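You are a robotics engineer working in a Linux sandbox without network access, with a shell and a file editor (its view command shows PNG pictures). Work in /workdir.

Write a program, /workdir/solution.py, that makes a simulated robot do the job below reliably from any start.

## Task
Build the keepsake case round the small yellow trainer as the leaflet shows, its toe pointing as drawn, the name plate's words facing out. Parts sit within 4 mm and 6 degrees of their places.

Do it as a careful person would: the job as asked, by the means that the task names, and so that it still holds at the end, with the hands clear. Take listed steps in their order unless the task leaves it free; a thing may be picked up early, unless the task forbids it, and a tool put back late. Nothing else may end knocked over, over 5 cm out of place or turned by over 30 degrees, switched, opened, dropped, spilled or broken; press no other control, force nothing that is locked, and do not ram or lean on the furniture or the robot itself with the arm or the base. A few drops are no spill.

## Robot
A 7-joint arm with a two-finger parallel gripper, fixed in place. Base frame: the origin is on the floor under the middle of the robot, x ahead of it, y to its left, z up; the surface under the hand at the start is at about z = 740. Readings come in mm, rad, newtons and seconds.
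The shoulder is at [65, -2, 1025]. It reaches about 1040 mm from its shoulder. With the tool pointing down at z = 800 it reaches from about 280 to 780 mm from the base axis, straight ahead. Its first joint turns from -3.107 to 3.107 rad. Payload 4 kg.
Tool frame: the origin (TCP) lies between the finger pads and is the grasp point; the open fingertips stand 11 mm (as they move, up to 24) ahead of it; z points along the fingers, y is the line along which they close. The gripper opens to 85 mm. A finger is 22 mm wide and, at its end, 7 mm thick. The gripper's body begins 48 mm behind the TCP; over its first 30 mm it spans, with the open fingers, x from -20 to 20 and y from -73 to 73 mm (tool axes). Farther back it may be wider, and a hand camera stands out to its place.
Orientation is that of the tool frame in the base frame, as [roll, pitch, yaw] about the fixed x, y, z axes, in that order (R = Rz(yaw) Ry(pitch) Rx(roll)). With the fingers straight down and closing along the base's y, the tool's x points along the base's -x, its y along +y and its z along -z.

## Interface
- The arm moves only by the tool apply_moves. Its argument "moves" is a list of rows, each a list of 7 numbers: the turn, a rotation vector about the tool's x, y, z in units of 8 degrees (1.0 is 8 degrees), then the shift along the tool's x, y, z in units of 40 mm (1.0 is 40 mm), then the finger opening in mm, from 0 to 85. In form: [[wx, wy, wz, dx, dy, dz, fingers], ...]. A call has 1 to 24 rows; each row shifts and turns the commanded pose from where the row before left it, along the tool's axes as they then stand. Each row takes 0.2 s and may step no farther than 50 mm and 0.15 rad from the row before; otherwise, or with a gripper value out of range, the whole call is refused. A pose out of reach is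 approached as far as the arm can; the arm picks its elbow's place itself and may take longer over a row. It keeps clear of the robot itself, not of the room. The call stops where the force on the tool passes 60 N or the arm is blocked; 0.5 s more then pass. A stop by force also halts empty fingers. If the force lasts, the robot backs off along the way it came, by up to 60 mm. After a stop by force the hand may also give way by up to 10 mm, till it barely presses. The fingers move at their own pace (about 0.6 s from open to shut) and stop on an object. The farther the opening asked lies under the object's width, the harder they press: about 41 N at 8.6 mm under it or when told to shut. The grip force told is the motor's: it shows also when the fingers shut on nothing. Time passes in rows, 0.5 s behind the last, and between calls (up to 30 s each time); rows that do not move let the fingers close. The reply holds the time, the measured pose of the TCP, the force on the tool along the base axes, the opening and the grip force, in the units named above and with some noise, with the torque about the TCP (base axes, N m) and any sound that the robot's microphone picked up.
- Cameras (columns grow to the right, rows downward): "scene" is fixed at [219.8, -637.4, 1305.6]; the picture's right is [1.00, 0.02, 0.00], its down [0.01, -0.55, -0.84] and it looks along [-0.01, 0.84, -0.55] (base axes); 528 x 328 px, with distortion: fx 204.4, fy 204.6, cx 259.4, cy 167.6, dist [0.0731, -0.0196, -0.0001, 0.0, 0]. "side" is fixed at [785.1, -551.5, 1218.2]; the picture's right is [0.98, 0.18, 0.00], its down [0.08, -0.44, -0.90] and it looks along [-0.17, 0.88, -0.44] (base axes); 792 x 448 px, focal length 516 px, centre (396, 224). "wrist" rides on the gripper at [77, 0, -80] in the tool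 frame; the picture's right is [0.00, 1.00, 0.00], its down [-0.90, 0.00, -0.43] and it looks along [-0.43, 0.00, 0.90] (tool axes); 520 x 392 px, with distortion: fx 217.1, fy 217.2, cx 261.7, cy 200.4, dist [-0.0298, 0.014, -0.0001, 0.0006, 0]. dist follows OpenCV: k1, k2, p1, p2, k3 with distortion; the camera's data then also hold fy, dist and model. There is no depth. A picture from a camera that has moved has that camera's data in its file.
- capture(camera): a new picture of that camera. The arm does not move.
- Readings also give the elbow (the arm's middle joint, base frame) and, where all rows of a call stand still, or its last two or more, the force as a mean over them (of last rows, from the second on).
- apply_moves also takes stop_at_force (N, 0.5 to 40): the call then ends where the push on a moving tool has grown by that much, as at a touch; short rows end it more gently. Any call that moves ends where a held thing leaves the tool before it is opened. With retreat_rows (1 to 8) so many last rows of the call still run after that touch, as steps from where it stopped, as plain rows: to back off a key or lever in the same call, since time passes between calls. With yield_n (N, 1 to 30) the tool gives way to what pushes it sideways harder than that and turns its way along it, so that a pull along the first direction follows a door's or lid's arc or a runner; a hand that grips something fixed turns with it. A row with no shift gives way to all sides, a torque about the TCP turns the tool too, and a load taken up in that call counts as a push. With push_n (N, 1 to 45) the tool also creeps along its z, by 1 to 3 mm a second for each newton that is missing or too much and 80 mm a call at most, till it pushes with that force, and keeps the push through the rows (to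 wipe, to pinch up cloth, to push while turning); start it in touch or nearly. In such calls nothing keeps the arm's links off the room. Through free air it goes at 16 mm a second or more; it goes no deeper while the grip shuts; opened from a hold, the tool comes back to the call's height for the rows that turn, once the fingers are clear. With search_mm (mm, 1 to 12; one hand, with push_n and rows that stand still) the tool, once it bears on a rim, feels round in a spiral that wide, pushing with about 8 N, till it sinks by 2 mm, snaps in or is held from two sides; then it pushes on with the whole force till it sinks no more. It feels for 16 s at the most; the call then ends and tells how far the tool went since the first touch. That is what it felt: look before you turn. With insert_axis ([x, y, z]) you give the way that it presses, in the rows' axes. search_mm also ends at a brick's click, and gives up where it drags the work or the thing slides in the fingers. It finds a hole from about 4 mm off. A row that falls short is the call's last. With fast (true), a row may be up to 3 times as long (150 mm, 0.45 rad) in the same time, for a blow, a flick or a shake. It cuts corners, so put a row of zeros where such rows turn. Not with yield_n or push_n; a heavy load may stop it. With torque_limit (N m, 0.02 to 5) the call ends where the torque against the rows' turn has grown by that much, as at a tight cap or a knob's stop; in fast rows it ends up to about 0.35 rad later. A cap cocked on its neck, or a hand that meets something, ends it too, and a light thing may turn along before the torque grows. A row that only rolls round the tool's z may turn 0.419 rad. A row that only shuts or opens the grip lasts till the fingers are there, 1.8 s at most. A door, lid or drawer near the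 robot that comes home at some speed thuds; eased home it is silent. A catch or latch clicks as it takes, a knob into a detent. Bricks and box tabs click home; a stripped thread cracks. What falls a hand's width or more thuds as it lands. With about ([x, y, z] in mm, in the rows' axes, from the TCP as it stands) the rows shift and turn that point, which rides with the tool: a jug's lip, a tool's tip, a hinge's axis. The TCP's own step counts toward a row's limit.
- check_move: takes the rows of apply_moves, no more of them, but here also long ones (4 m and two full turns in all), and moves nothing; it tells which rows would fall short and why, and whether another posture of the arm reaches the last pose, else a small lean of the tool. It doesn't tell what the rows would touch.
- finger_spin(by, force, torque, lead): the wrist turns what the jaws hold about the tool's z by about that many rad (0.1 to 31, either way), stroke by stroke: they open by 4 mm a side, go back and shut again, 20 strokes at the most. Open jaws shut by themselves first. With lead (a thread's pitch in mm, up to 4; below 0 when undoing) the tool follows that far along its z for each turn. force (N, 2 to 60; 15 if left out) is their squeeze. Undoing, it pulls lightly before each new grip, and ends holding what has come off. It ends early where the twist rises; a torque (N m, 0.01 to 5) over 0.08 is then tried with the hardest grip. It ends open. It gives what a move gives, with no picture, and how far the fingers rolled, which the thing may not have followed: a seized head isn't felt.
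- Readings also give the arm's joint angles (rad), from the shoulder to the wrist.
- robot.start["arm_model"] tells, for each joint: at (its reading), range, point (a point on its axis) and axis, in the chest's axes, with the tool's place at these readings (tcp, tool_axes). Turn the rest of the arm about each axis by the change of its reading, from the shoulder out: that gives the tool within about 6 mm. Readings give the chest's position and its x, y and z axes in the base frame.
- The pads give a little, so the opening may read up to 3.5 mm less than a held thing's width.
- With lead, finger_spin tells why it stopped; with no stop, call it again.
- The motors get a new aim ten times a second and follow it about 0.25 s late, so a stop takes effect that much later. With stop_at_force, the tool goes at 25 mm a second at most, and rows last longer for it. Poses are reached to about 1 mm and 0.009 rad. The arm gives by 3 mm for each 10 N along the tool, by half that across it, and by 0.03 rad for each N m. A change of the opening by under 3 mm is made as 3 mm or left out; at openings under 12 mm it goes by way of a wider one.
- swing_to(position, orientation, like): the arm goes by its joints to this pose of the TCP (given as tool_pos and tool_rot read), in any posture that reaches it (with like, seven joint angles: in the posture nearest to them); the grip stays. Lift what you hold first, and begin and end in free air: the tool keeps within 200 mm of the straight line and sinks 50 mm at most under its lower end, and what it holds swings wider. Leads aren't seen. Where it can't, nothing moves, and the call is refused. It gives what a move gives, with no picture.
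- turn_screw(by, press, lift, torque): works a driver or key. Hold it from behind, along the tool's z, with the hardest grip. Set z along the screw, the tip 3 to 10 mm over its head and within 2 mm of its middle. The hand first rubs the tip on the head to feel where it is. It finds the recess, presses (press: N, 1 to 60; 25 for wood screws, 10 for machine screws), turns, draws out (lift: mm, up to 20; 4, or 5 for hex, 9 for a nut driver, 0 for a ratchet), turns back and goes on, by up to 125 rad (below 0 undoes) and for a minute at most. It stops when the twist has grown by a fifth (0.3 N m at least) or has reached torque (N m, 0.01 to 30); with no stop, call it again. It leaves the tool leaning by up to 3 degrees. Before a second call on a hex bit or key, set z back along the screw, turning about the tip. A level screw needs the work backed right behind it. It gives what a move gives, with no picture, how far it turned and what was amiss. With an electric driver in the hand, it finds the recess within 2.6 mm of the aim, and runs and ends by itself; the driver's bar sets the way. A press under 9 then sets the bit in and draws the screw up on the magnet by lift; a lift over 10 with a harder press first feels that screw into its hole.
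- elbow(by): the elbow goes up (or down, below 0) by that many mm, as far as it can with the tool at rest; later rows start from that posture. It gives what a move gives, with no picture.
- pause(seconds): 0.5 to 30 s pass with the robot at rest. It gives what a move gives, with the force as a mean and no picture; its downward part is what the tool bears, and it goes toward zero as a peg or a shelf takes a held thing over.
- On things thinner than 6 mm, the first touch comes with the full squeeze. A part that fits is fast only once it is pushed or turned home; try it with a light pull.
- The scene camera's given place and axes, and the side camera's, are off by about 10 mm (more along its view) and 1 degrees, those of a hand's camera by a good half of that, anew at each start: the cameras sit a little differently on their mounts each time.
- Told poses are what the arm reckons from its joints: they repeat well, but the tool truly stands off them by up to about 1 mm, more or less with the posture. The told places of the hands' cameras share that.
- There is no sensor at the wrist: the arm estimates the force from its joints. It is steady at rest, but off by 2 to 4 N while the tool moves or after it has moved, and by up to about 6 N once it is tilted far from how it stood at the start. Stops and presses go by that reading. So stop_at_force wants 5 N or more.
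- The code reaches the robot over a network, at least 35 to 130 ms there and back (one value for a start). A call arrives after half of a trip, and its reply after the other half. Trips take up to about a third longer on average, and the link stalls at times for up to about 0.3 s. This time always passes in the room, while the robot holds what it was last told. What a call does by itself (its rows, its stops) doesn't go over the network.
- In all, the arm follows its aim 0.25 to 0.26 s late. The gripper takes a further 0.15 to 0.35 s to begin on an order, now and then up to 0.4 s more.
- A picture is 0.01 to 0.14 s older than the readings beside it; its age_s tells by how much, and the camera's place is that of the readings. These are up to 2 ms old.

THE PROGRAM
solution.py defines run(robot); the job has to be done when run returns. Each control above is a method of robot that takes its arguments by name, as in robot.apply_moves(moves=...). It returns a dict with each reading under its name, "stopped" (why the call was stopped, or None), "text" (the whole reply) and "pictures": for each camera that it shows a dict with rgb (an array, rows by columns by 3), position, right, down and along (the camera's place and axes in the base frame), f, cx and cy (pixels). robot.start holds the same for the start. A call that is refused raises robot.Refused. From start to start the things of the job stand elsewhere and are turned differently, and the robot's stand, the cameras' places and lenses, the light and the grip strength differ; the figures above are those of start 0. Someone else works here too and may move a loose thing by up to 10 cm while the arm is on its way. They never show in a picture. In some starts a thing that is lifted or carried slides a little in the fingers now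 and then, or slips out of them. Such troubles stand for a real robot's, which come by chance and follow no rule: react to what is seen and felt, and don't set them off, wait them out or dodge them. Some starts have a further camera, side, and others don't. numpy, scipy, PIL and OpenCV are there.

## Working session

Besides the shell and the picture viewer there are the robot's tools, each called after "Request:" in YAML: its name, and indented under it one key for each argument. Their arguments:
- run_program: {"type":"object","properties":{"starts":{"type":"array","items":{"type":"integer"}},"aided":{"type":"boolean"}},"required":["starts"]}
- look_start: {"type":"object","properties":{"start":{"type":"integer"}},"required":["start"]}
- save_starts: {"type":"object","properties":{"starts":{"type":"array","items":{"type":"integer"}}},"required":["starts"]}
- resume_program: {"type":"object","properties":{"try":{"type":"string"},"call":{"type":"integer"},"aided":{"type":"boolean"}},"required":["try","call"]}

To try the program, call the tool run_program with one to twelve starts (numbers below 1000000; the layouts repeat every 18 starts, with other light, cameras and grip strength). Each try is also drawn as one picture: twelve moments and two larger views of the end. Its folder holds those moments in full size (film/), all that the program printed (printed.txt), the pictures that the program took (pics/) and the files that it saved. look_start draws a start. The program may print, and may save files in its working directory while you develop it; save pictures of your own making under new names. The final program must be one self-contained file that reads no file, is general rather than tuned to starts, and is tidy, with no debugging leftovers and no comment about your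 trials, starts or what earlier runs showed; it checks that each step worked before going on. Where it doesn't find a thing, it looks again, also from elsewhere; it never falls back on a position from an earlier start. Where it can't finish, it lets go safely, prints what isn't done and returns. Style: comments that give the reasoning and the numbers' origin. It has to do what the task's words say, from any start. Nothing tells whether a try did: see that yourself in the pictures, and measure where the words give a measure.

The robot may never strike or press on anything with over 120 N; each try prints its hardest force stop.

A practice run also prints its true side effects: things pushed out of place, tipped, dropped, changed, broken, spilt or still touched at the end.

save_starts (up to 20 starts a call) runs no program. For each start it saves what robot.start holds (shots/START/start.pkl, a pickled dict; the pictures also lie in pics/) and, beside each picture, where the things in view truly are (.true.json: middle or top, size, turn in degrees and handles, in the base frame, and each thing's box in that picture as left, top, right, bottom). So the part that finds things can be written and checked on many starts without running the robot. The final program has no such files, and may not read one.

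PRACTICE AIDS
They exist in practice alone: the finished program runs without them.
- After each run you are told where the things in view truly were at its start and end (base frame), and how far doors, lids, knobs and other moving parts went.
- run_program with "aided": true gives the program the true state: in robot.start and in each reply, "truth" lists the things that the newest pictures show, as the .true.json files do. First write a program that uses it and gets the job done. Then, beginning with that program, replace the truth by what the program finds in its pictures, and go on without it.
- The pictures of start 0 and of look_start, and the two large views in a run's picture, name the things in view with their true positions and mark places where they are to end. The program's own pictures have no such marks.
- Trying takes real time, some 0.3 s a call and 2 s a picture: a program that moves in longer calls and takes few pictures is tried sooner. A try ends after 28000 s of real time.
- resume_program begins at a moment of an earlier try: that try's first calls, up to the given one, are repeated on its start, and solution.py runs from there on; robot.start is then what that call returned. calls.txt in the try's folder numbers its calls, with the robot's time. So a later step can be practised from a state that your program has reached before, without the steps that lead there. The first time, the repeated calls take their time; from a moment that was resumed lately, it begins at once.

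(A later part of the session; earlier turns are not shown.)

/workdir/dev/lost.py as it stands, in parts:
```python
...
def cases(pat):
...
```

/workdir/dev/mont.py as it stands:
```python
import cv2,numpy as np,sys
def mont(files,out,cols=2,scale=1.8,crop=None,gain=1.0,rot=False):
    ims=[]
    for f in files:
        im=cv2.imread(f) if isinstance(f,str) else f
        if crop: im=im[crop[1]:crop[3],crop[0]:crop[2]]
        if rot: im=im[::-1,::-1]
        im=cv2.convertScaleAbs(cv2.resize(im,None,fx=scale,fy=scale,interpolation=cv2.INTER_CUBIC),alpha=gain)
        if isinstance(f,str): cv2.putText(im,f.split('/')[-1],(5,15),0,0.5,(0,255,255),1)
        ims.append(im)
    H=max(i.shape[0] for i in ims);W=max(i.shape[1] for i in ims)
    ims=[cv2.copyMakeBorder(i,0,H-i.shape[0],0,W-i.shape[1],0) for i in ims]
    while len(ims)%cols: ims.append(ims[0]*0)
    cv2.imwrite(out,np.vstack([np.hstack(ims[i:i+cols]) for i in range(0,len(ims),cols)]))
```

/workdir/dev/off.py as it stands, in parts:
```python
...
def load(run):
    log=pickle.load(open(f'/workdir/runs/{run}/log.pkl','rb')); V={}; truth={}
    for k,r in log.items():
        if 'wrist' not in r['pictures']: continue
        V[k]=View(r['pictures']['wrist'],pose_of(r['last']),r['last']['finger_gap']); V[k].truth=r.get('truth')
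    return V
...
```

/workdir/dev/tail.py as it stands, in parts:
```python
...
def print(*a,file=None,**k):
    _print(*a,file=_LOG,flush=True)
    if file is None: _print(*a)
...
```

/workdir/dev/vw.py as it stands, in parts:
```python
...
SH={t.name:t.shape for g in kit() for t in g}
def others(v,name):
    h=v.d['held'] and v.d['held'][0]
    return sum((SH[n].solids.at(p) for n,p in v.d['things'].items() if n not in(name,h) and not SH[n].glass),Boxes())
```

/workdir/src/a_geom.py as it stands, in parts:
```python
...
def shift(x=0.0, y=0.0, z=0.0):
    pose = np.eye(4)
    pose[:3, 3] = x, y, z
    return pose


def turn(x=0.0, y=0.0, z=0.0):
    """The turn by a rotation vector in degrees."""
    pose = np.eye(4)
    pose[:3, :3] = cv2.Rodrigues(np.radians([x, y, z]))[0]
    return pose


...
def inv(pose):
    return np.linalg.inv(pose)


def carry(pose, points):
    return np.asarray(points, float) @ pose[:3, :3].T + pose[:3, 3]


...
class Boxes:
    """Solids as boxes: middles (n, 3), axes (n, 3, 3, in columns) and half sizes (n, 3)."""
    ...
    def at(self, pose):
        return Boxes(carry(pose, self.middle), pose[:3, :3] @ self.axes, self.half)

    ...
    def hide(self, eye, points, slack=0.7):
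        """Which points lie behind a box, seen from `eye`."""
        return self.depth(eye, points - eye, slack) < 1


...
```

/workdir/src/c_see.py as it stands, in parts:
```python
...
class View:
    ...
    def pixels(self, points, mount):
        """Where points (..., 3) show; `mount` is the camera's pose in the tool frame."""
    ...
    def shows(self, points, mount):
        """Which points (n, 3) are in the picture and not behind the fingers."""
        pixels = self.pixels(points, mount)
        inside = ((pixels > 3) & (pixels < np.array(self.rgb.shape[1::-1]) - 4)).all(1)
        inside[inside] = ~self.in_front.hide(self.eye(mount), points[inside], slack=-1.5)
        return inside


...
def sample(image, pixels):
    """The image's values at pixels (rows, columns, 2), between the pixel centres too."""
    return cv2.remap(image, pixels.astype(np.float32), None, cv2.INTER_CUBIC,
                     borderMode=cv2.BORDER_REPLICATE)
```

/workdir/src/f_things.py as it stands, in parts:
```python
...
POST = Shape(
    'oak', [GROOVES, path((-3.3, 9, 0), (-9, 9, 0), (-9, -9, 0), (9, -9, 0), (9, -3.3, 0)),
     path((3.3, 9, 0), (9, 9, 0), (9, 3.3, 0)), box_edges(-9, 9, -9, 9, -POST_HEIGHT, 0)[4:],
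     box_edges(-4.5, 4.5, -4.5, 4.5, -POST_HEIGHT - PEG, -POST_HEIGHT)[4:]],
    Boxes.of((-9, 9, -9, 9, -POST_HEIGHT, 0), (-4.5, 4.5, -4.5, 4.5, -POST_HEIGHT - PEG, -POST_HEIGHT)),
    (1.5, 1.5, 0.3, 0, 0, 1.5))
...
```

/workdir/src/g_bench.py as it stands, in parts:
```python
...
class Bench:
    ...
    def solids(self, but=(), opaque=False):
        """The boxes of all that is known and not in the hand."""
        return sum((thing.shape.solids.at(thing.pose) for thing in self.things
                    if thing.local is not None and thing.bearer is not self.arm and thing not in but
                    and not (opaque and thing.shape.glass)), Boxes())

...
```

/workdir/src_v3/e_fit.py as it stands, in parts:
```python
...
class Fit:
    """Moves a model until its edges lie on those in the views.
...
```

View /workdir/start0/pics/000_side.png

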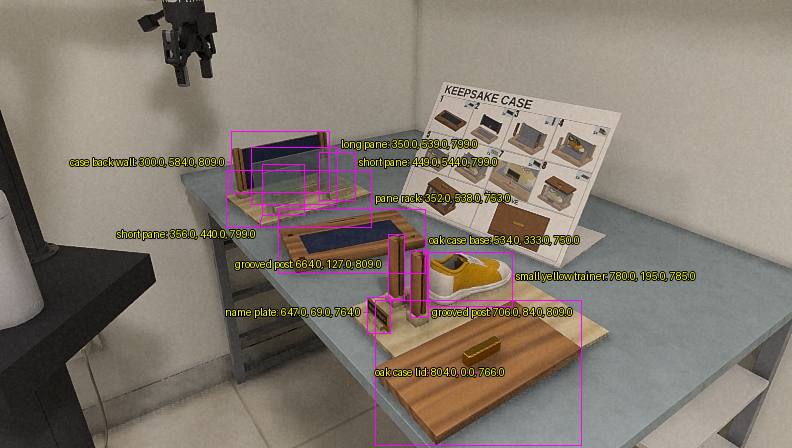

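```bash
cd /workdir; cat summary.txt | tail -30; ls runs | tr '\n' ' '; for r in $(ls runs | grep -E '^01[0-7]'); do f=runs/$r/log.txt; [ -f $f ] || f=runs/$r/printed.txt; echo "== $r: $(grep -E 'slipped:|Stopped|is built|SLID' $f | cut -c1-110 | tr '\n' '|')"; done
```

```text
    scene [ 405.2 -490.2 1463.5] [ 0.3426  0.6485 -0.6798] 259.3 (328, 528, 3)
    wrist [ 186.   376.8 1156.9] [ 0.4313  0.001  -0.9022] 217.1 (392, 520, 3)
    side [ 1006.7 -1010.7  1382.3] [-0.2424  0.8956 -0.3729] 615.4 (448, 792, 3)
     case back wall [306.0, 513.0, 809.0] [244.0, 18.0, 115.0] 54.0 0 [752.0, 867.0]
     grooved post [634.0, 83.0, 809.0] [18.0, 18.0, 115.0] -45.0 0 [752.0, 867.0]
     grooved post [677.0, 40.0, 809.0] [18.0, 18.0, 115.0] -45.0 0 [752.0, 867.0]
     long pane [361.0, 474.0, 799.0] [216.0, 3.0, 100.0] 54.0 2 [749.0, 849.0]
     name plate [618.0, 24.0, 764.0] [60.0, 3.0, 30.0] -45.0 0 [749.0, 779.0]
     oak case base [526.0, 241.0, 750.0] [260.0, 155.0, 21.0] -101.0 0 [740.0, 761.0]
     oak case lid [890.0, -6.0, 767.0] [256.0, 130.0, 36.0] 151.0 4 [740.0, 794.0]
     pane rack [362.0, 473.0, 753.0] [200.0, 290.0, 27.0] -36.0 0 [740.0, 767.0]
     short pane [377.0, 376.0, 799.0] [90.0, 3.0, 100.0] 54.0 2 [749.0, 849.0]
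     short pane [459.0, 490.0, 799.0] [90.0, 3.0, 100.0] 54.0 2 [749.0, 849.0]
     small yellow trainer [748.0, 153.0, 785.0] [168.0, 63.0, 73.0] 45.0 0 [749.0, 822.0]
== 17 [438.5, 304.1, 1016.9] [-3.139, 0.0, 3.141] [0.1, 0.1, 1024.9] [0.576, 0.454, -0.157, 1.372, 0.072, 1.323, 2.407] [62.9, -4.5, 0.0]
    scene [  55.3 -636.5 1309.7] [ 0.3497  0.8957 -0.2748] 228.8 (328, 528, 3)
    wrist [ 359.9  304.  1096.5] [ 0.4306 -0.0021 -0.9025] 217.1 (392, 520, 3)
    side [ 584.2 -734.1 1230.9] [-0.0087  0.9083 -0.4183] 587.0 (448, 792, 3)
     case back wall [226.0, 471.0, 809.0] [244.0, 18.0, 115.0] 39.0 0 [752.0, 867.0]
     grooved post [566.0, 23.0, 809.0] [18.0, 18.0, 115.0] -50.0 0 [752.0, 867.0]
     grooved post [605.0, -23.0, 809.0] [18.0, 18.0, 115.0] -50.0 0 [752.0, 867.0]
     leaflet [686.0, 423.0, 873.0] [420.0, 193.0, 265.0] -42.0 0 [740.0, 1005.0]
     long pane [269.0, 418.0, 799.0] [216.0, 3.0, 100.0] 39.0 2 [749.0, 849.0]
     name plate [545.0, -34.0, 764.0] [60.0, 3.0, 30.0] -50.0 0 [749.0, 779.0]
     oak case base [425.0, 230.0, 750.0] [260.0, 155.0, 21.0] -138.0 0 [740.0, 761.0]
     oak case lid [758.0, -118.0, 767.0] [256.0, 130.0, 36.0] 46.0 0 [749.0, 785.0]
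     pane rack [270.0, 417.0, 753.0] [200.0, 290.0, 27.0] -51.0 0 [740.0, 767.0]
     short pane [259.0, 320.0, 799.0] [90.0, 3.0, 100.0] 39.0 2 [749.0, 849.0]
     short pane [367.0, 408.0, 799.0] [90.0, 3.0, 100.0] 39.0 2 [749.0, 849.0]
     small yellow trainer [685.0, 83.0, 785.0] [168.0, 63.0, 73.0] 40.0 0 [749.0, 822.0]
002_start1 003_start1 004_start1 005_start1 006_start1 007_start1 008_start1 009_start11 009_start13 009_start2 009_start5 009_start8 009_start9 010_start1 011_start1 012_start1 013_start0 013_start10 013_start11 013_start12 013_start2 013_start3 013_start4 013_start5 013_start6 013_start7 013_start8 013_start9 014_start18 014_start20 014_start21 014_start22 014_start25 014_start26 014_start28 014_start31 014_start32 014_start33 014_start34 014_start35 015_start2 015_start20 015_start21 015_start22 015_start25 015_start26 015_start28 015_start31 015_start32 015_start33 015_start34 015_start35 016_start36 016_start37 016_start38 016_start39 016_start40 016_start41 016_start42 016_start43 016_start44 016_start45 016_start46 016_start47 017_start1 017_start12 017_start18 017_start22 017_start5 017_start9 018_start1 018_start10 018_start11 018_start13 018_start20 018_start22 018_start5 018_start6 019_start11 020_start1 020_start10 020_start11 020_start13 020_start20 020_start6 == 010_start1: 
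== 011_start1: 
== 012_start1: The case is built.|
== 013_start0: 
== 013_start10: 
== 013_start11: The case is built.|
== 013_start12: The case is built.|
== 013_start2: 
== 013_start3: 
== 013_start4: 
== 013_start5: The case is built.|
== 013_start6: 
== 013_start7: 
== 013_start8: 
== 013_start9: The case is built.|
== 014_start18: SLID back wall [ 4.83  0.    0.44 -0.    0.7  -0.  ]| 117.6 v11 SLID: back wall [ 4.83  0.    0.44 -0.    0.7  -0.  ]|The case is built.|
== 014_start20: Stopped: the right post could not be put in. Not in place: right post, trainer, left pane, right pane, long pa|
== 014_start21: SLID back wall [ 0.42  0.    3.93  0.   -0.3  -0.  ]| 115.2 v11 SLID: back wall [ 0.42  0.    3.93  0.   -0.3  -0.  ]|SLID name plate [ 3.6   0.   -1.16 -0.    2.18  0.  ]| 535.4 v48 SLID: name plate [ 3.6   0.   -1.16 -0.    2.18  0.  ]|SLID name plate [ 4.41  0.   -2.24  0.    3.81 -0.  ]| 626.5 v49 SLID: name plate [ 4.41  0.   -2.24  0.    3.81 -0.  ]|Stopped: the name plate could not be put in. Not in place: name plate, lid.|
== 014_start22: SLID left post [-0.78  0.    2.58 -0.    0.64 -0.  ]| 169.5 v16 SLID: left post [-0.78  0.    2.58 -0.    0.64 -0.  ]| 253.5 v23 slipped: right post [681.44 156.74 982.76   0.09  -0.03 -43.22] [689.94 158.95 867.36   0.     0.  |Stopped: the right post could not be put in. Not in place: right post, trainer, left pane, right pane, long pa|
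== 014_start25: SLID left post [-0.03 -0.    0.88  0.    1.72  0.  ]| 181.6 v16 SLID: left post [-0.03 -0.    0.88  0.    1.72  0.  ]|SLID left post [ 0.38 -0.   -0.3   0.   -6.29  0.  ]| 317.2 v17 SLID: left post [ 0.38 -0.   -0.3   0.   -6.29  0.  ]|SLID name plate [ 8.36 -0.   -8.09  0.    9.78 -0.  ]| 770.0 v56 SLID: name plate [ 8.36 -0.   -8.09  0.    9.78 -0.  ]|Stopped: the lid could not be put in. Not in place: lid.|
== 014_start26: SLID left post [ 0.62  0.    3.96 -0.   -1.06 -0.  ]| 167.7 v16 SLID: left post [ 0.62  0.    3.96 -0.   -1.06 -0.  ]|SLID name plate [ 4.03 -0.   -5.43  0.    9.51  0.  ]| 511.8 v47 SLID: name plate [ 4.03 -0.   -5.43  0.    9.51  0.  ]|SLID name plate [ 1.95 -0.    1.98 -0.   10.32  0.  ]| 606.4 v48 SLID: name plate [ 1.95 -0.    1.98 -0.   10.32  0.  ]|Stopped: the name plate could not be put in. Not in place: name plate, lid.|
== 014_start28: Stopped: the left pane could not be put in. Not in place: left pane, right pane, long pane, name plate, lid.|
== 014_start31: SLID back wall [-1.02 -0.    6.52 -0.    0.08  0.  ]| 114.6 v11 SLID: back wall [-1.02 -0.    6.52 -0.    0.08  0.  ]| 418.5 v42 slipped: right pane [ 536.88  339.5  1003.22    0.34   -0.     38.67] [368.88 611.89 848.42   0.   |Stopped: the right pane could not be put in. Not in place: right pane, long pane, name plate, lid.|
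== 014_start32: Stopped: the left post could not be put in. Not in place: left post, right post, trainer, left pane, right pan|
== 014_start33: Stopped: the lid could not be put in. Not in place: lid.|
== 014_start34: SLID right post [-0.14 -0.    2.58  0.    0.82  0.  ]| 223.1 v21 SLID: right post [-0.14 -0.    2.58  0.    0.82  0.  ]| 486.1 v46 slipped: name plate [618.06  24.15 807.51   0.03  -0.24 -44.79] [618.39  24.52 779.21   0.     0.  |SLID name plate [ 2.34 -0.   -1.86  0.    6.25 -0.  ]| 529.4 v50 SLID: name plate [ 2.34 -0.   -1.86  0.    6.25 -0.  ]|Stopped: the name plate could not be put in. Not in place: name plate, lid.|
== 014_start35: Stopped: the left pane could not be put in. Not in place: left pane, right pane, long pane, name plate, lid.|
== 015_start2:  535.9 v46 slipped: name plate [650.97 108.21 932.33   0.02   0.09 -24.28] [650.97  63.08 778.73   0.     0.  |Stopped: the name plate could not be put in. Not in place: name plate, lid.|
== 015_start20: The case is built.|
== 015_start21:  166.8 v15 slipped: left post [684.33  68.33 982.52   0.12  -0.28 -35.71] [687.    68.63 867.53   0.     0.   | 469.1 v44 slipped: long pane [412.75 474.36 990.89  -0.02  -0.15  58.38] [412.83 474.57 848.99   0.     0.   |The case is built.|
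== 015_start22: The case is built.|
== 015_start25: The case is built.|
== 015_start26: The case is built.|
== 015_start28: The case is built.|
== 015_start31:  371.4 v37 slipped: left pane [255.61 528.85 942.03  -0.01  -0.07  36.33] [255.67 529.09 848.93   0.     0.   |The case is built.|
== 015_start32: The case is built.|
== 015_start33: The case is built.|
== 015_start34: The case is built.|
== 015_start35: The case is built.|
== 016_start36:  246.6 v20 slipped: right post [704.73  82.52 946.74   0.09   0.06 -46.51] [704.91  82.65 867.34   0.     0.  |Stopped: the right post could not be put in. Not in place: right post, trainer, left pane, right pane, long pa|
== 016_start37: The case is built.|
== 016_start38:  106.1 v10 slipped: back wall [368.4  551.98 939.23   0.09   0.03  40.79] [368.78 552.09 868.33   0.     0.   |The case is built.|
== 016_start39: The case is built.|
== 016_start40: Stopped: the right pane could not be put in. Not in place: right pane, long pane, name plate, lid.|
== 016_start41: SLID lid [-0.77 -0.    2.15  0.   -0.01  0.  ]| 758.4 v61 SLID: lid [-0.77 -0.    2.15  0.   -0.01  0.  ]|The case is built.|
== 016_start42: The case is built.|
== 016_start43:  113.3 v10 slipped: back wall [ 630.28  301.98 1015.78   -0.21    0.26 -127.48] [352.94 561.13 867.78   0.    |Stopped: the back wall could not be put in. Not in place: back wall, left post, right post, trainer, left pane|
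== 016_start44: The case is built.|
== 016_start45:  112.4 v10 slipped: back wall [ 478.85  232.77 1017.75   -0.11    0.24 -131.99] [230.07 481.09 867.95   0.    |Stopped: the back wall could not be put in. Not in place: back wall, left post, right post, trainer, left pane|
== 016_start46:  224.0 v20 slipped: right post [397.32 283.26 958.62  -0.12   0.03 -61.7 ] [636.02  91.71 867.42   0.     0.  |Stopped: the right post could not be put in. Not in place: right post, trainer, left pane, right pane, long pa|
== 016_start47: The case is built.|
== 017_start1:  337.4 v31 slipped: left pane [ 331.66  214.46 1001.63    0.18   -0.19   97.12] [287.25 301.59 848.83   0.    | 398.3 v39 slipped: right pane [ 477.86  342.02 1002.6     0.03    0.02   83.54] [379.85 406.67 849.1    0.   | 460.8 v47 slipped: long pane [ 441.33  228.01 1002.17    0.26   -0.18   26.7 ] [281.43 400.8  848.57   0.    | 526.6 v55 slipped: name plate [507.4   84.42 932.31  -0.11   0.03   1.21] [535.25 -64.76 779.41   0.     0.  |
== 017_start12:  350.4 v31 slipped: left pane [ 416.59  223.92 1001.69    0.1     0.15  -41.83] [295.06 418.26 849.2    0.    | 424.7 v39 slipped: right pane [ 485.8   463.81 1002.62   -0.09   -0.      1.72] [394.61 517.21 849.12   0.   | 505.5 v47 slipped: long pane [ 493.76  335.89 1001.63    0.04   -0.18   47.33] [295.62 517.07 848.73   0.    | 596.9 v55 slipped: name plate [555.22 237.12 931.1   -0.34   0.11  37.31] [572.82  70.98 779.     0.     0.  |
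== 017_start18:  351.7 v31 slipped: left pane [ 585.91  387.56 1004.2     0.32   -0.25  112.41] [357.99 439.31 848.6    0.    | 413.7 v39 slipped: right pane [ 455.51  306.52 1009.84   -0.3    -0.08  109.49] [451.43 543.04 848.25   0.   |
== 017_start22:  213.3 v20 slipped: right post [690.14 158.75 941.55  -0.04  -0.05 -40.27] [690.56 158.44 867.85   0.     0.  | 390.7 v38 slipped: left pane [ 476.87  266.92 1002.46    0.2    -0.05  -27.22] [400.23 456.   848.66   0.    | 461.4 v46 slipped: right pane [ 568.53  490.2  1000.13   -0.39    1.88  -11.48] [503.94 550.26 848.68   0.   |
== 017_start5:  343.2 v31 slipped: left pane [ 449.24  402.28 1002.2     0.35    0.04   53.11] [319.61 481.13 848.1    0.    | 405.8 v39 slipped: right pane [ 373.2   395.77 1001.06    0.01   -0.06   57.41] [410.32 587.69 848.46   0.   |
== 017_start9: 
```

```bash
cd /workdir && for r in 014_start22 014_start31 014_start34 015_start2 015_start21 015_start31 016_start36 016_start38 016_start43 016_start45 016_start46 016_start40; do echo "== $r"; grep -E -A4 'slipped:' runs/$r/log.txt | grep -E 'TRUTH|slipped:' | cut -c1-170 | head -5; grep -B3 'slipped:' runs/$r/log.txt | grep '\[' | grep stopped | cut -c1-200 | head -3; done; ls runs/016_start43; tail -30 runs/016_start43/calls.txt | cut -c1-200 | head -5; grep -n -B8 -A2 '^ *[0-9]* .*113\.' runs/016_start43/calls.txt | cut -c1-220 | head -30
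```

```text
== 014_start22
 253.5 v23 slipped: right post [681.44 156.74 982.76   0.09  -0.03 -43.22] [689.94 158.95 867.36   0.     0.   -43.09]
   [apply_moves] 253.5 stopped=stopped in row 8: the held thing left the tool; the commanded pose is now the measured one sound=None F=[0.2, -1.8, 1.0] gap=2.5
== 014_start31
 418.5 v42 slipped: right pane [ 536.88  339.5  1003.22    0.34   -0.     38.67] [368.88 611.89 848.42   0.     0.    36.17]
   TRUTH NEW short pane [436.0, 318.0, 762.0] 122.0 91 was [397.0, 498.0, 810.0] 39.0
   [swing_to] 418.5 stopped=the held thing left the tool; the commanded pose is now the measured one sound=None F=[0.2, -1.0, 0.7] gap=0.0
== 014_start34
 486.1 v46 slipped: name plate [618.06  24.15 807.51   0.03  -0.24 -44.79] [618.39  24.52 779.21   0.     0.   -44.85]
   [apply_moves] 486.1 stopped=stopped in row 5: the held thing left the tool; the commanded pose is now the measured one sound=None F=[0.6, -0.6, -0.9] gap=45.6
== 015_start2
 535.9 v46 slipped: name plate [650.97 108.21 932.33   0.02   0.09 -24.28] [650.97  63.08 778.73   0.     0.   -46.26]
   TRUTH NEW name plate [645.0, 98.0, 755.0] -35.0 72 was [651.0, 64.0, 764.0] -46.0
   [swing_to] 535.9 stopped=the held thing left the tool; the commanded pose is now the measured one sound=None F=[0.3, -2.6, 0.2] gap=45.2
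== 015_start21
 166.8 v15 slipped: left post [684.33  68.33 982.52   0.12  -0.28 -35.71] [687.    68.63 867.53   0.     0.   -35.68]
 469.1 v44 slipped: long pane [412.75 474.36 990.89  -0.02  -0.15  58.38] [412.83 474.57 848.99   0.     0.    58.45]
   TRUTH NEW long pane [415.0, 477.0, 799.0] 58.0 0 was [412.0, 475.0, 799.0] 58.0
   [apply_moves] 166.8 stopped=stopped in row 8: the held thing left the tool; the commanded pose is now the measured one sound=None F=[1.1, 0.1, -0.4] gap=3.9
   [apply_moves] 469.1 stopped=stopped in row 12: the held thing left the tool; the commanded pose is now the measured one sound=None F=[0.5, -0.2, 0.6] gap=0.0
== 015_start31
 371.4 v37 slipped: left pane [255.61 528.85 942.03  -0.01  -0.07  36.33] [255.67 529.09 848.93   0.     0.    36.09]
   TRUTH NEW short pane [257.0, 528.0, 799.0] 36.0 2 was [368.0, 613.0, 799.0] 36.0
   [apply_moves] 371.4 stopped=stopped in row 6: the held thing left the tool; the commanded pose is now the measured one sound=None F=[-1.4, -1.2, 0.1] gap=0.0
== 016_start36
 246.6 v20 slipped: right post [704.73  82.52 946.74   0.09   0.06 -46.51] [704.91  82.65 867.34   0.     0.   -46.37]
   [apply_moves] 246.6 stopped=stopped in row 5: the held thing left the tool; the commanded pose is now the measured one sound=None F=[-1.8, 0.9, -1.8] gap=2.3
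== 016_start38
 106.1 v10 slipped: back wall [368.4  551.98 939.23   0.09   0.03  40.79] [368.78 552.09 868.33   0.     0.    40.57]
   [apply_moves] 106.1 stopped=stopped in row 4: the held thing left the tool; the commanded pose is now the measured one sound=None F=[-0.3, -1.8, -0.3] gap=0.0
== 016_start43
 113.3 v10 slipped: back wall [ 630.28  301.98 1015.78   -0.21    0.26 -127.48] [352.94 561.13 867.78   0.     0.    43.87]
   [swing_to] 113.3 stopped=the held thing left the tool; the commanded pose is now the measured one sound=None F=[1.5, -0.2, -0.4] gap=0.0
== 016_start45
 112.4 v10 slipped: back wall [ 478.85  232.77 1017.75   -0.11    0.24 -131.99] [230.07 481.09 867.95   0.     0.    41.96]
   [swing_to] 112.4 stopped=the held thing left the tool; the commanded pose is now the measured one sound=None F=[0.6, 0.5, -0.3] gap=0.0
== 016_start46
 224.0 v20 slipped: right post [397.32 283.26 958.62  -0.12   0.03 -61.7 ] [636.02  91.71 867.42   0.     0.   -42.01]
   [apply_moves] 224.0 stopped=stopped in row 5: the held thing left the tool; the commanded pose is now the measured one sound=None F=[-0.5, -2.6, 0.8] gap=2.0
== 016_start40
calls.txt
film
film.png
log.txt
pics
printed.txt
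solution.py
views.pkl
147 348.9 s swing_to
148 350.0 s pause
149 350.0 s capture
150 352.9 s swing_to
151 353.9 s pause
33-33 96.0 s capture
34-34 99.0 s apply_moves
35-35 100.2 s apply_moves
36-36 101.2 s pause
37-37 102.3 s pause
38-38 102.4 s capture
39-39 104.0 s apply_moves
40-40 106.6 s apply_moves
41:41 113.3 s swing_to
42-42 125.0 s swing_to
43-43 126.1 s pause
```

```bash
cd /workdir && cat dev/off.py | head -50; cat dev/plan.py | head -12; cat > /tmp/l.py <<'E'
exec(open('/workdir/dev/lost.py').read())
for n in ('018','020'):
    F=pickle.load(open('/tmp/F%s.pkl'%n,'rb')); P=pickle.load(open('/tmp/P%s.pkl'%n,'rb'))
    for (r,name),p in F.items():
        T=P[r,name][2]; s=SH[name].solids.at(p); c=carry(inv(T['base']),s.middle[0])
        print(r[2:3],r[9:].ljust(2),name.ljust(10),'up',np.round(p[2,:3],2),'z %d..%d'%s.heights,'case',c[:2].round(), 'r %d'%np.hypot(*s.middle[0][:2]))
E
python3 /tmp/l.py
```

```text
import sys,pickle,glob,os,numpy as np,cv2,time
sys.path.insert(0,'/workdir'); sys.path.insert(0,'/workdir/dev')
np.set_printoptions(precision=2,suppress=True,linewidth=200)
exec(''.join(open(f).read() for f in sorted(glob.glob('/workdir/src/[a-z]_*.py'))))
from mont import mont
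def pose_of(r):
    p=shift(*r['tool_pos']); p[:3,:3]=Rotation.from_euler('xyz',r['tool_rot']).as_matrix(); return p
def load(run):
    log=pickle.load(open(f'/workdir/runs/{run}/log.pkl','rb')); V={}; truth={}
    for k,r in log.items():
        if 'wrist' not in r['pictures']: continue
        V[k]=View(r['pictures']['wrist'],pose_of(r['last']),r['last']['finger_gap']); V[k].truth=r.get('truth')
    return V
import json
def truth(s):
    T={}
    for f in glob.glob(f'/workdir/shots/{s}/**/*.true.json',recursive=True):
        d=json.load(open(f)); d=d if isinstance(d,list) else d.get('things',d)
        for t in d:
            L=T.setdefault(t['name'],[])
            if not any(u['centre']==t['centre'] for u in L): L.append(t)
    out={}
    P=lambda t,z: shift(t['centre'][0],t['centre'][1],z)@turn(z=t['yaw'])
    out['base']=P(T['oak case base'][0],760)@shift(y=10.6)
    out['wall']=P(T['case back wall'][0],867); out['rack']=out['wall']@shift(0,-70,-118)
    out['plate']=P(T['name plate'][0],779); out['board']=out['plate']@shift(75,128,-30)
    out['shoe']=P(T['small yellow trainer'][0],749); out['lid']=P(T['oak case lid'][0],T['oak case lid'][0]['centre'][2]+18)
    out['posts']=[P(t,867) for t in T['grooved post']]; out['shorts']=[P(t,849) for t in T['short pane']]; out['long']=P(T['long pane'][0],849)
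    if 'leaflet' in T: out['leaflet']=P(T['leaflet'][0],740)
    return out
def draw(fit,scale=3,pad=25,only=None):
    ims=[]
    for i,tr in enumerate(fit.traces(1.5)):
        if only is not None and i not in only or len(tr.points)<3: continue
        off,there=tr.nearest(fit.LEAST); lo=np.maximum(tr.pixels.min(0)-pad,0).astype(int); hi=(tr.pixels.max(0)+pad).astype(int)
        im=cv2.convertScaleAbs(cv2.resize(tr.view.rgb[lo[1]:hi[1],lo[0]:hi[0],::-1],None,fx=scale,fy=scale,interpolation=cv2.INTER_CUBIC),alpha=1.25)
        for p,o,t in zip(tr.pixels,off,there):
            q=((p-lo+.5)*scale-.5).round().astype(int); cv2.circle(im,tuple(int(x) for x in q),1,(0,255,0) if t and abs(o)<.8 else (0,0,255),-1)
        ims.append(im)
    return ims
def calib(V,T,keys=('cal','survey'),M=None,oth=Boxes()):
    vs=[v for k,v in V.items() if k.startswith(keys)]; M=M0 if M is None else M
    f=Fit(BASE.edges[:4],BASE.solids,T,oth,vs,M,T,(10,10,0,0,0,3),reaches=(24,16,10,6,3),mount_spread=(6,6,6,.7,.7,.7))
    f=Fit(BASE.edges,BASE.solids,f.pose,oth,vs,f.mount,f.pose,(10,10,0,0,0,3),mount_spread=(6,6,6,.7,.7,.7))
    return f,vs
_s=pickle.load(open('/workdir/shots/1/start.pkl','rb')); M0=told_mount(_s['pictures']['wrist'],pose_of(_s))
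exec(open('/workdir/dev/vw.py').read())
def note(*a): pass
class Fake:
    def __init__(s,k): s.start=pickle.load(open(f'/workdir/shots/{k}/start.pkl','rb'))
def setup(k):
    T=truth(k); j=Job(Fake(k)); j.base.put(T['base']); j.rack.put(T['rack']); j.board.put(T['board'])
    if os.path.exists(f'/workdir/runs/013_start{k}'):
        run=f'013_start{k}'; j.leaflet.put(views(run)[find(run,'located','back wall')[0]].d['things']['leaflet'])
    elif 'leaflet' in T:
        L=T['leaflet']; L=L if abs(wrap(yaw_of(L)+45))<90 else L@turn(z=180); j.leaflet.put(L@shift(y=-96))
    for p in j.parts:
        if p.holder: p.put(p.holder.pose@p.home,p.holder)
8 1  right post up [0. 0. 1.] z 740..855 case [  99. -149.] r 605
8 1  trainer    up [-0.33 -0.01 -0.94] z 737..817 case [  -0. -156.] r 509
8 10 back wall  up [-0.03 -0.98 -0.19] z 742..786 case [ 7. 95.] r 594
8 10 name plate up [ 0.    1.   -0.07] z 759..764 case [ -9. -69.] r 610
8 11 back wall  up [0. 0. 1.] z 740..855 case [24. 89.] r 445
8 11 right post up [ 0. -0.  1.] z 740..855 case [  49. -210.] r 537
8 11 name plate up [-0.01 -1.    0.01] z 761..764 case [  1. -33.] r 429
8 13 back wall  up [-0.01 -0.99 -0.15] z 739..774 case [-48. 115.] r 742
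8 13 left post  up [ 0.99  0.   -0.13] z 749..779 case [-165.  -83.] r 572
8 13 trainer    up [-0.38  0.13 -0.92] z 742..832 case [ 60. -23.] r 601
8 13 lid        up [0.05 0.05 1.  ] z 748..796 case [122.  87.] r 717
8 20 back wall  up [0.   0.37 0.93] z 748..860 case [ 44. 243.] r 654
8 20 right post up [1.   0.06 0.  ] z 739..758 case [  88. -145.] r 820
8 20 name plate up [-0.04 -0.54  0.84] z 746..775 case [-151. -206.] r 673
8 22 back wall  up [ 0.   -1.    0.07] z 760..786 case [  3. 100.] r 678
8 22 left post  up [-0.  0.  1.] z 740..855 case [ -83. -145.] r 644
8 22 trainer    up [0.03 0.46 0.89] z 740..818 case [ -28. -120.] r 686
8 5  back wall  up [ 0.41  0.91 -0.02] z 760..878 case [ 133. -110.] r 649
8 5  left post  up [ 0.97 -0.22  0.1 ] z 740..772 case [-155.   56.] r 604
8 5  lid        up [ 0.23 -0.25  0.94] z 740..846 case [-247.  -75.] r 764
8 6  back wall  up [ 0.42  0.63 -0.65] z 746..931 case [ 64. 200.] r 610
8 6  right post up [-1.  0.  0.] z 749..767 case [ -35. -256.] r 748
8 6  name plate up [0.15 0.97 0.18] z 744..762 case [-161. -144.] r 581
0 1  right pane up [ 0.06 -1.    0.08] z 748..764 case [  7. 122.] r 532
0 1  name plate up [-0.01 -0.99 -0.12] z 736..743 case [ -21. -190.] r 497
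0 10 left pane  up [-0.02  0.87 -0.5 ] z 740..794 case [-135. -242.] r 774
0 10 right pane up [-0.03 -1.    0.  ] z 739..745 case [ -20. -149.] r 636
0 10 long pane  up [0.04 0.96 0.26] z 741..778 case [ 28. -97.] r 578
0 11 right pane up [0.17 0.98 0.08] z 741..768 case [163. -13.] r 586
0 11 long pane  up [ 0.01 -0.21 -0.98] z 739..840 case [29. 68.] r 449
0 11 name plate up [ 0.01  1.   -0.08] z 738..744 case [ -26. -110.] r 425
0 13 left pane  up [ 0.01  0.94 -0.34] z 748..786 case [-167.  -77.] r 577
0 13 right pane up [-0.01  0.86 -0.51] z 749..803 case [-165.   36.] r 685
0 13 long pane  up [ 0.18  0.39 -0.9 ] z 759..890 case [-38. -49.] r 577
0 13 name plate up [-0.    1.   -0.05] z 738..743 case [ 133. -104.] r 531
0 20 left pane  up [-1.   -0.03 -0.  ] z 762..852 case [-102.  -24.] r 567
0 20 right pane up [0.69 0.73 0.02] z 739..805 case [ 140. -226.] r 882
0 20 long pane  up [0.02 1.   0.01] z 736..745 case [ 377. -269.] r 1098
0 20 name plate up [-1.  0.  0.] z 748..808 case [-145. -218.] r 684
0 6  left pane  up [ 0.07 -0.97 -0.21] z 739..769 case [ -33. -103.] r 645
0 6  right pane up [-0.  1.  0.] z 739..742 case [410.  -0.] r 994
0 6  long pane  up [-0.01  0.99 -0.16] z 743..765 case [ 46. 114.] r 612
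```

```bash
cd /workdir && cat dev/mont.py; cat > /tmp/g.py <<'E'
exec(open('/workdir/dev/lost.py').read())
F=pickle.load(open('/tmp/F018.pkl','rb')); ims=[]
for r,C in cases('018*'):
    for c in C:
        if 'post' in c['name'] and (r,c['name']) in F and r[9:] in('11','13','6'):
            p=F[r,c['name']]
            for v in c['near']:
                q=v.pixels(carry(p,(0,0,-55)),v.d['mount']).astype(int); im=cv2.copyMakeBorder(v.rgb,60,60,60,60,0)[q[1]+15:q[1]+105,q[0]+15:q[0]+105]
                ims.append(cv2.resize(im,None,fx=3,fy=3,interpolation=cv2.INTER_CUBIC)[...,::-1])
cv2.imwrite('/tmp/m.png',np.vstack([np.hstack(ims[k:k+4]) for k in range(0,len(ims),4)]))
E
python3 /tmp/g.py
```

```text
import cv2,numpy as np,sys
def mont(files,out,cols=2,scale=1.8,crop=None,gain=1.0,rot=False):
    ims=[]
    for f in files:
        im=cv2.imread(f) if isinstance(f,str) else f
        if crop: im=im[crop[1]:crop[3],crop[0]:crop[2]]
        if rot: im=im[::-1,::-1]
        im=cv2.convertScaleAbs(cv2.resize(im,None,fx=scale,fy=scale,interpolation=cv2.INTER_CUBIC),alpha=gain)
        if isinstance(f,str): cv2.putText(im,f.split('/')[-1],(5,15),0,0.5,(0,255,255),1)
        ims.append(im)
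    H=max(i.shape[0] for i in ims);W=max(i.shape[1] for i in ims)
    ims=[cv2.copyMakeBorder(i,0,H-i.shape[0],0,W-i.shape[1],0) for i in ims]
    while len(ims)%cols: ims.append(ims[0]*0)
    cv2.imwrite(out,np.vstack([np.hstack(ims[i:i+cols]) for i in range(0,len(ims),cols)]))
```

View /tmp/m.png

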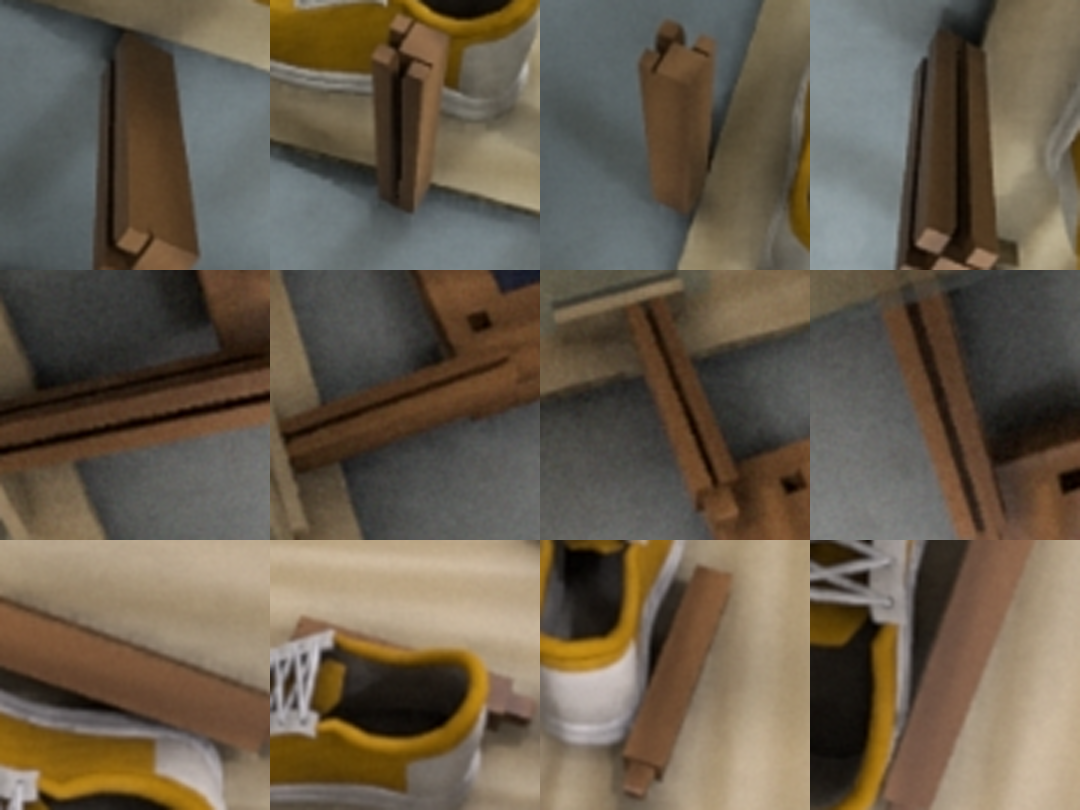

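```bash
cd /workdir && cat > /tmp/g.py <<'E'
exec(open('/workdir/dev/lost.py').read())
F=pickle.load(open('/tmp/F018.pkl','rb')); P=pickle.load(open('/tmp/P018.pkl','rb'))
def dark(pose,views,mount,others):
    best=-1
    face=carry(pose,[[(9,y,z) for y in np.arange(-6.5,7)] for z in range(-90,-14,5)])
    for v in views:
        eye=carry(inv(pose),v.eye(mount)); mid=face[:,7]
        shown=v.shows(mid,mount)&~others.hide(v.eye(mount),mid)
        if eye[0]-9>0.6*abs(eye[1]) and eye[0]>0.2*abs(eye[2]+50) and shown.sum()>4:
            prof=np.log(np.median(sample(v.image,v.pixels(face[shown],mount)).sum(2),axis=0)+20)
            best=max(best,min(prof[:4].max(),prof[-4:].max())-prof[4:-4].min())
    return best
for r,C in cases('018*'):
    for c in C:
        if 'post' in c['name'] and (r,c['name']) in F:
            p=F[r,c['name']]; T=P[r,c['name']][2]; m=c['near'][0].d['mount']; oth=sum((SH[n].solids.at(q) for n,q in T.items() if not SH[n].glass),Boxes())
            V=c['near']+c['far']; ab=shift(z=-57.5)
            sup=[[Fit(POST.edges,POST.solids,q,oth,V,m,q@ab,(4,4,4,6,6,6),reaches=(3,2,1.5)).support for k in range(4) for q in [p@ab@turn(x=f)@turn(z=90*k)@inv(ab)]] for f in(0,180)]
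            print(r,np.array([dark(p@turn(z=90*k),V,m,oth) for k in range(4)]),np.array(sup).ravel())
E
python3 /tmp/g.py
```

```text
018_start1 [ 1.36  1.79 -0.02  0.01] [0.88 0.83 0.73 0.79 0.65 0.61 0.69 0.72]
018_start11 [ 0.98  1.05 -0.02  0.03] [0.92 0.81 0.66 0.79 0.64 0.57 0.68 0.75]
018_start13 [ 1.51 -1.   -1.   -1.  ] [0.8  0.74 0.73 0.8  0.71 0.62 0.63 0.72]
018_start20 [ 1.4 -1.  -1.  -1. ] [0.82 0.76 0.77 0.82 0.68 0.6  0.61 0.7 ]
018_start22 [ 1.47  1.41 -0.03 -0.02] [0.9  0.82 0.73 0.81 0.63 0.59 0.67 0.69]
018_start5 [ 1.13 -1.   -1.   -0.01] [0.88 0.83 0.78 0.84 0.73 0.64 0.67 0.76]
018_start6 [-1.   -1.    0.01 -1.  ] [0.83 0.68 0.66 0.81 0.65 0.53 0.53 0.66]
```

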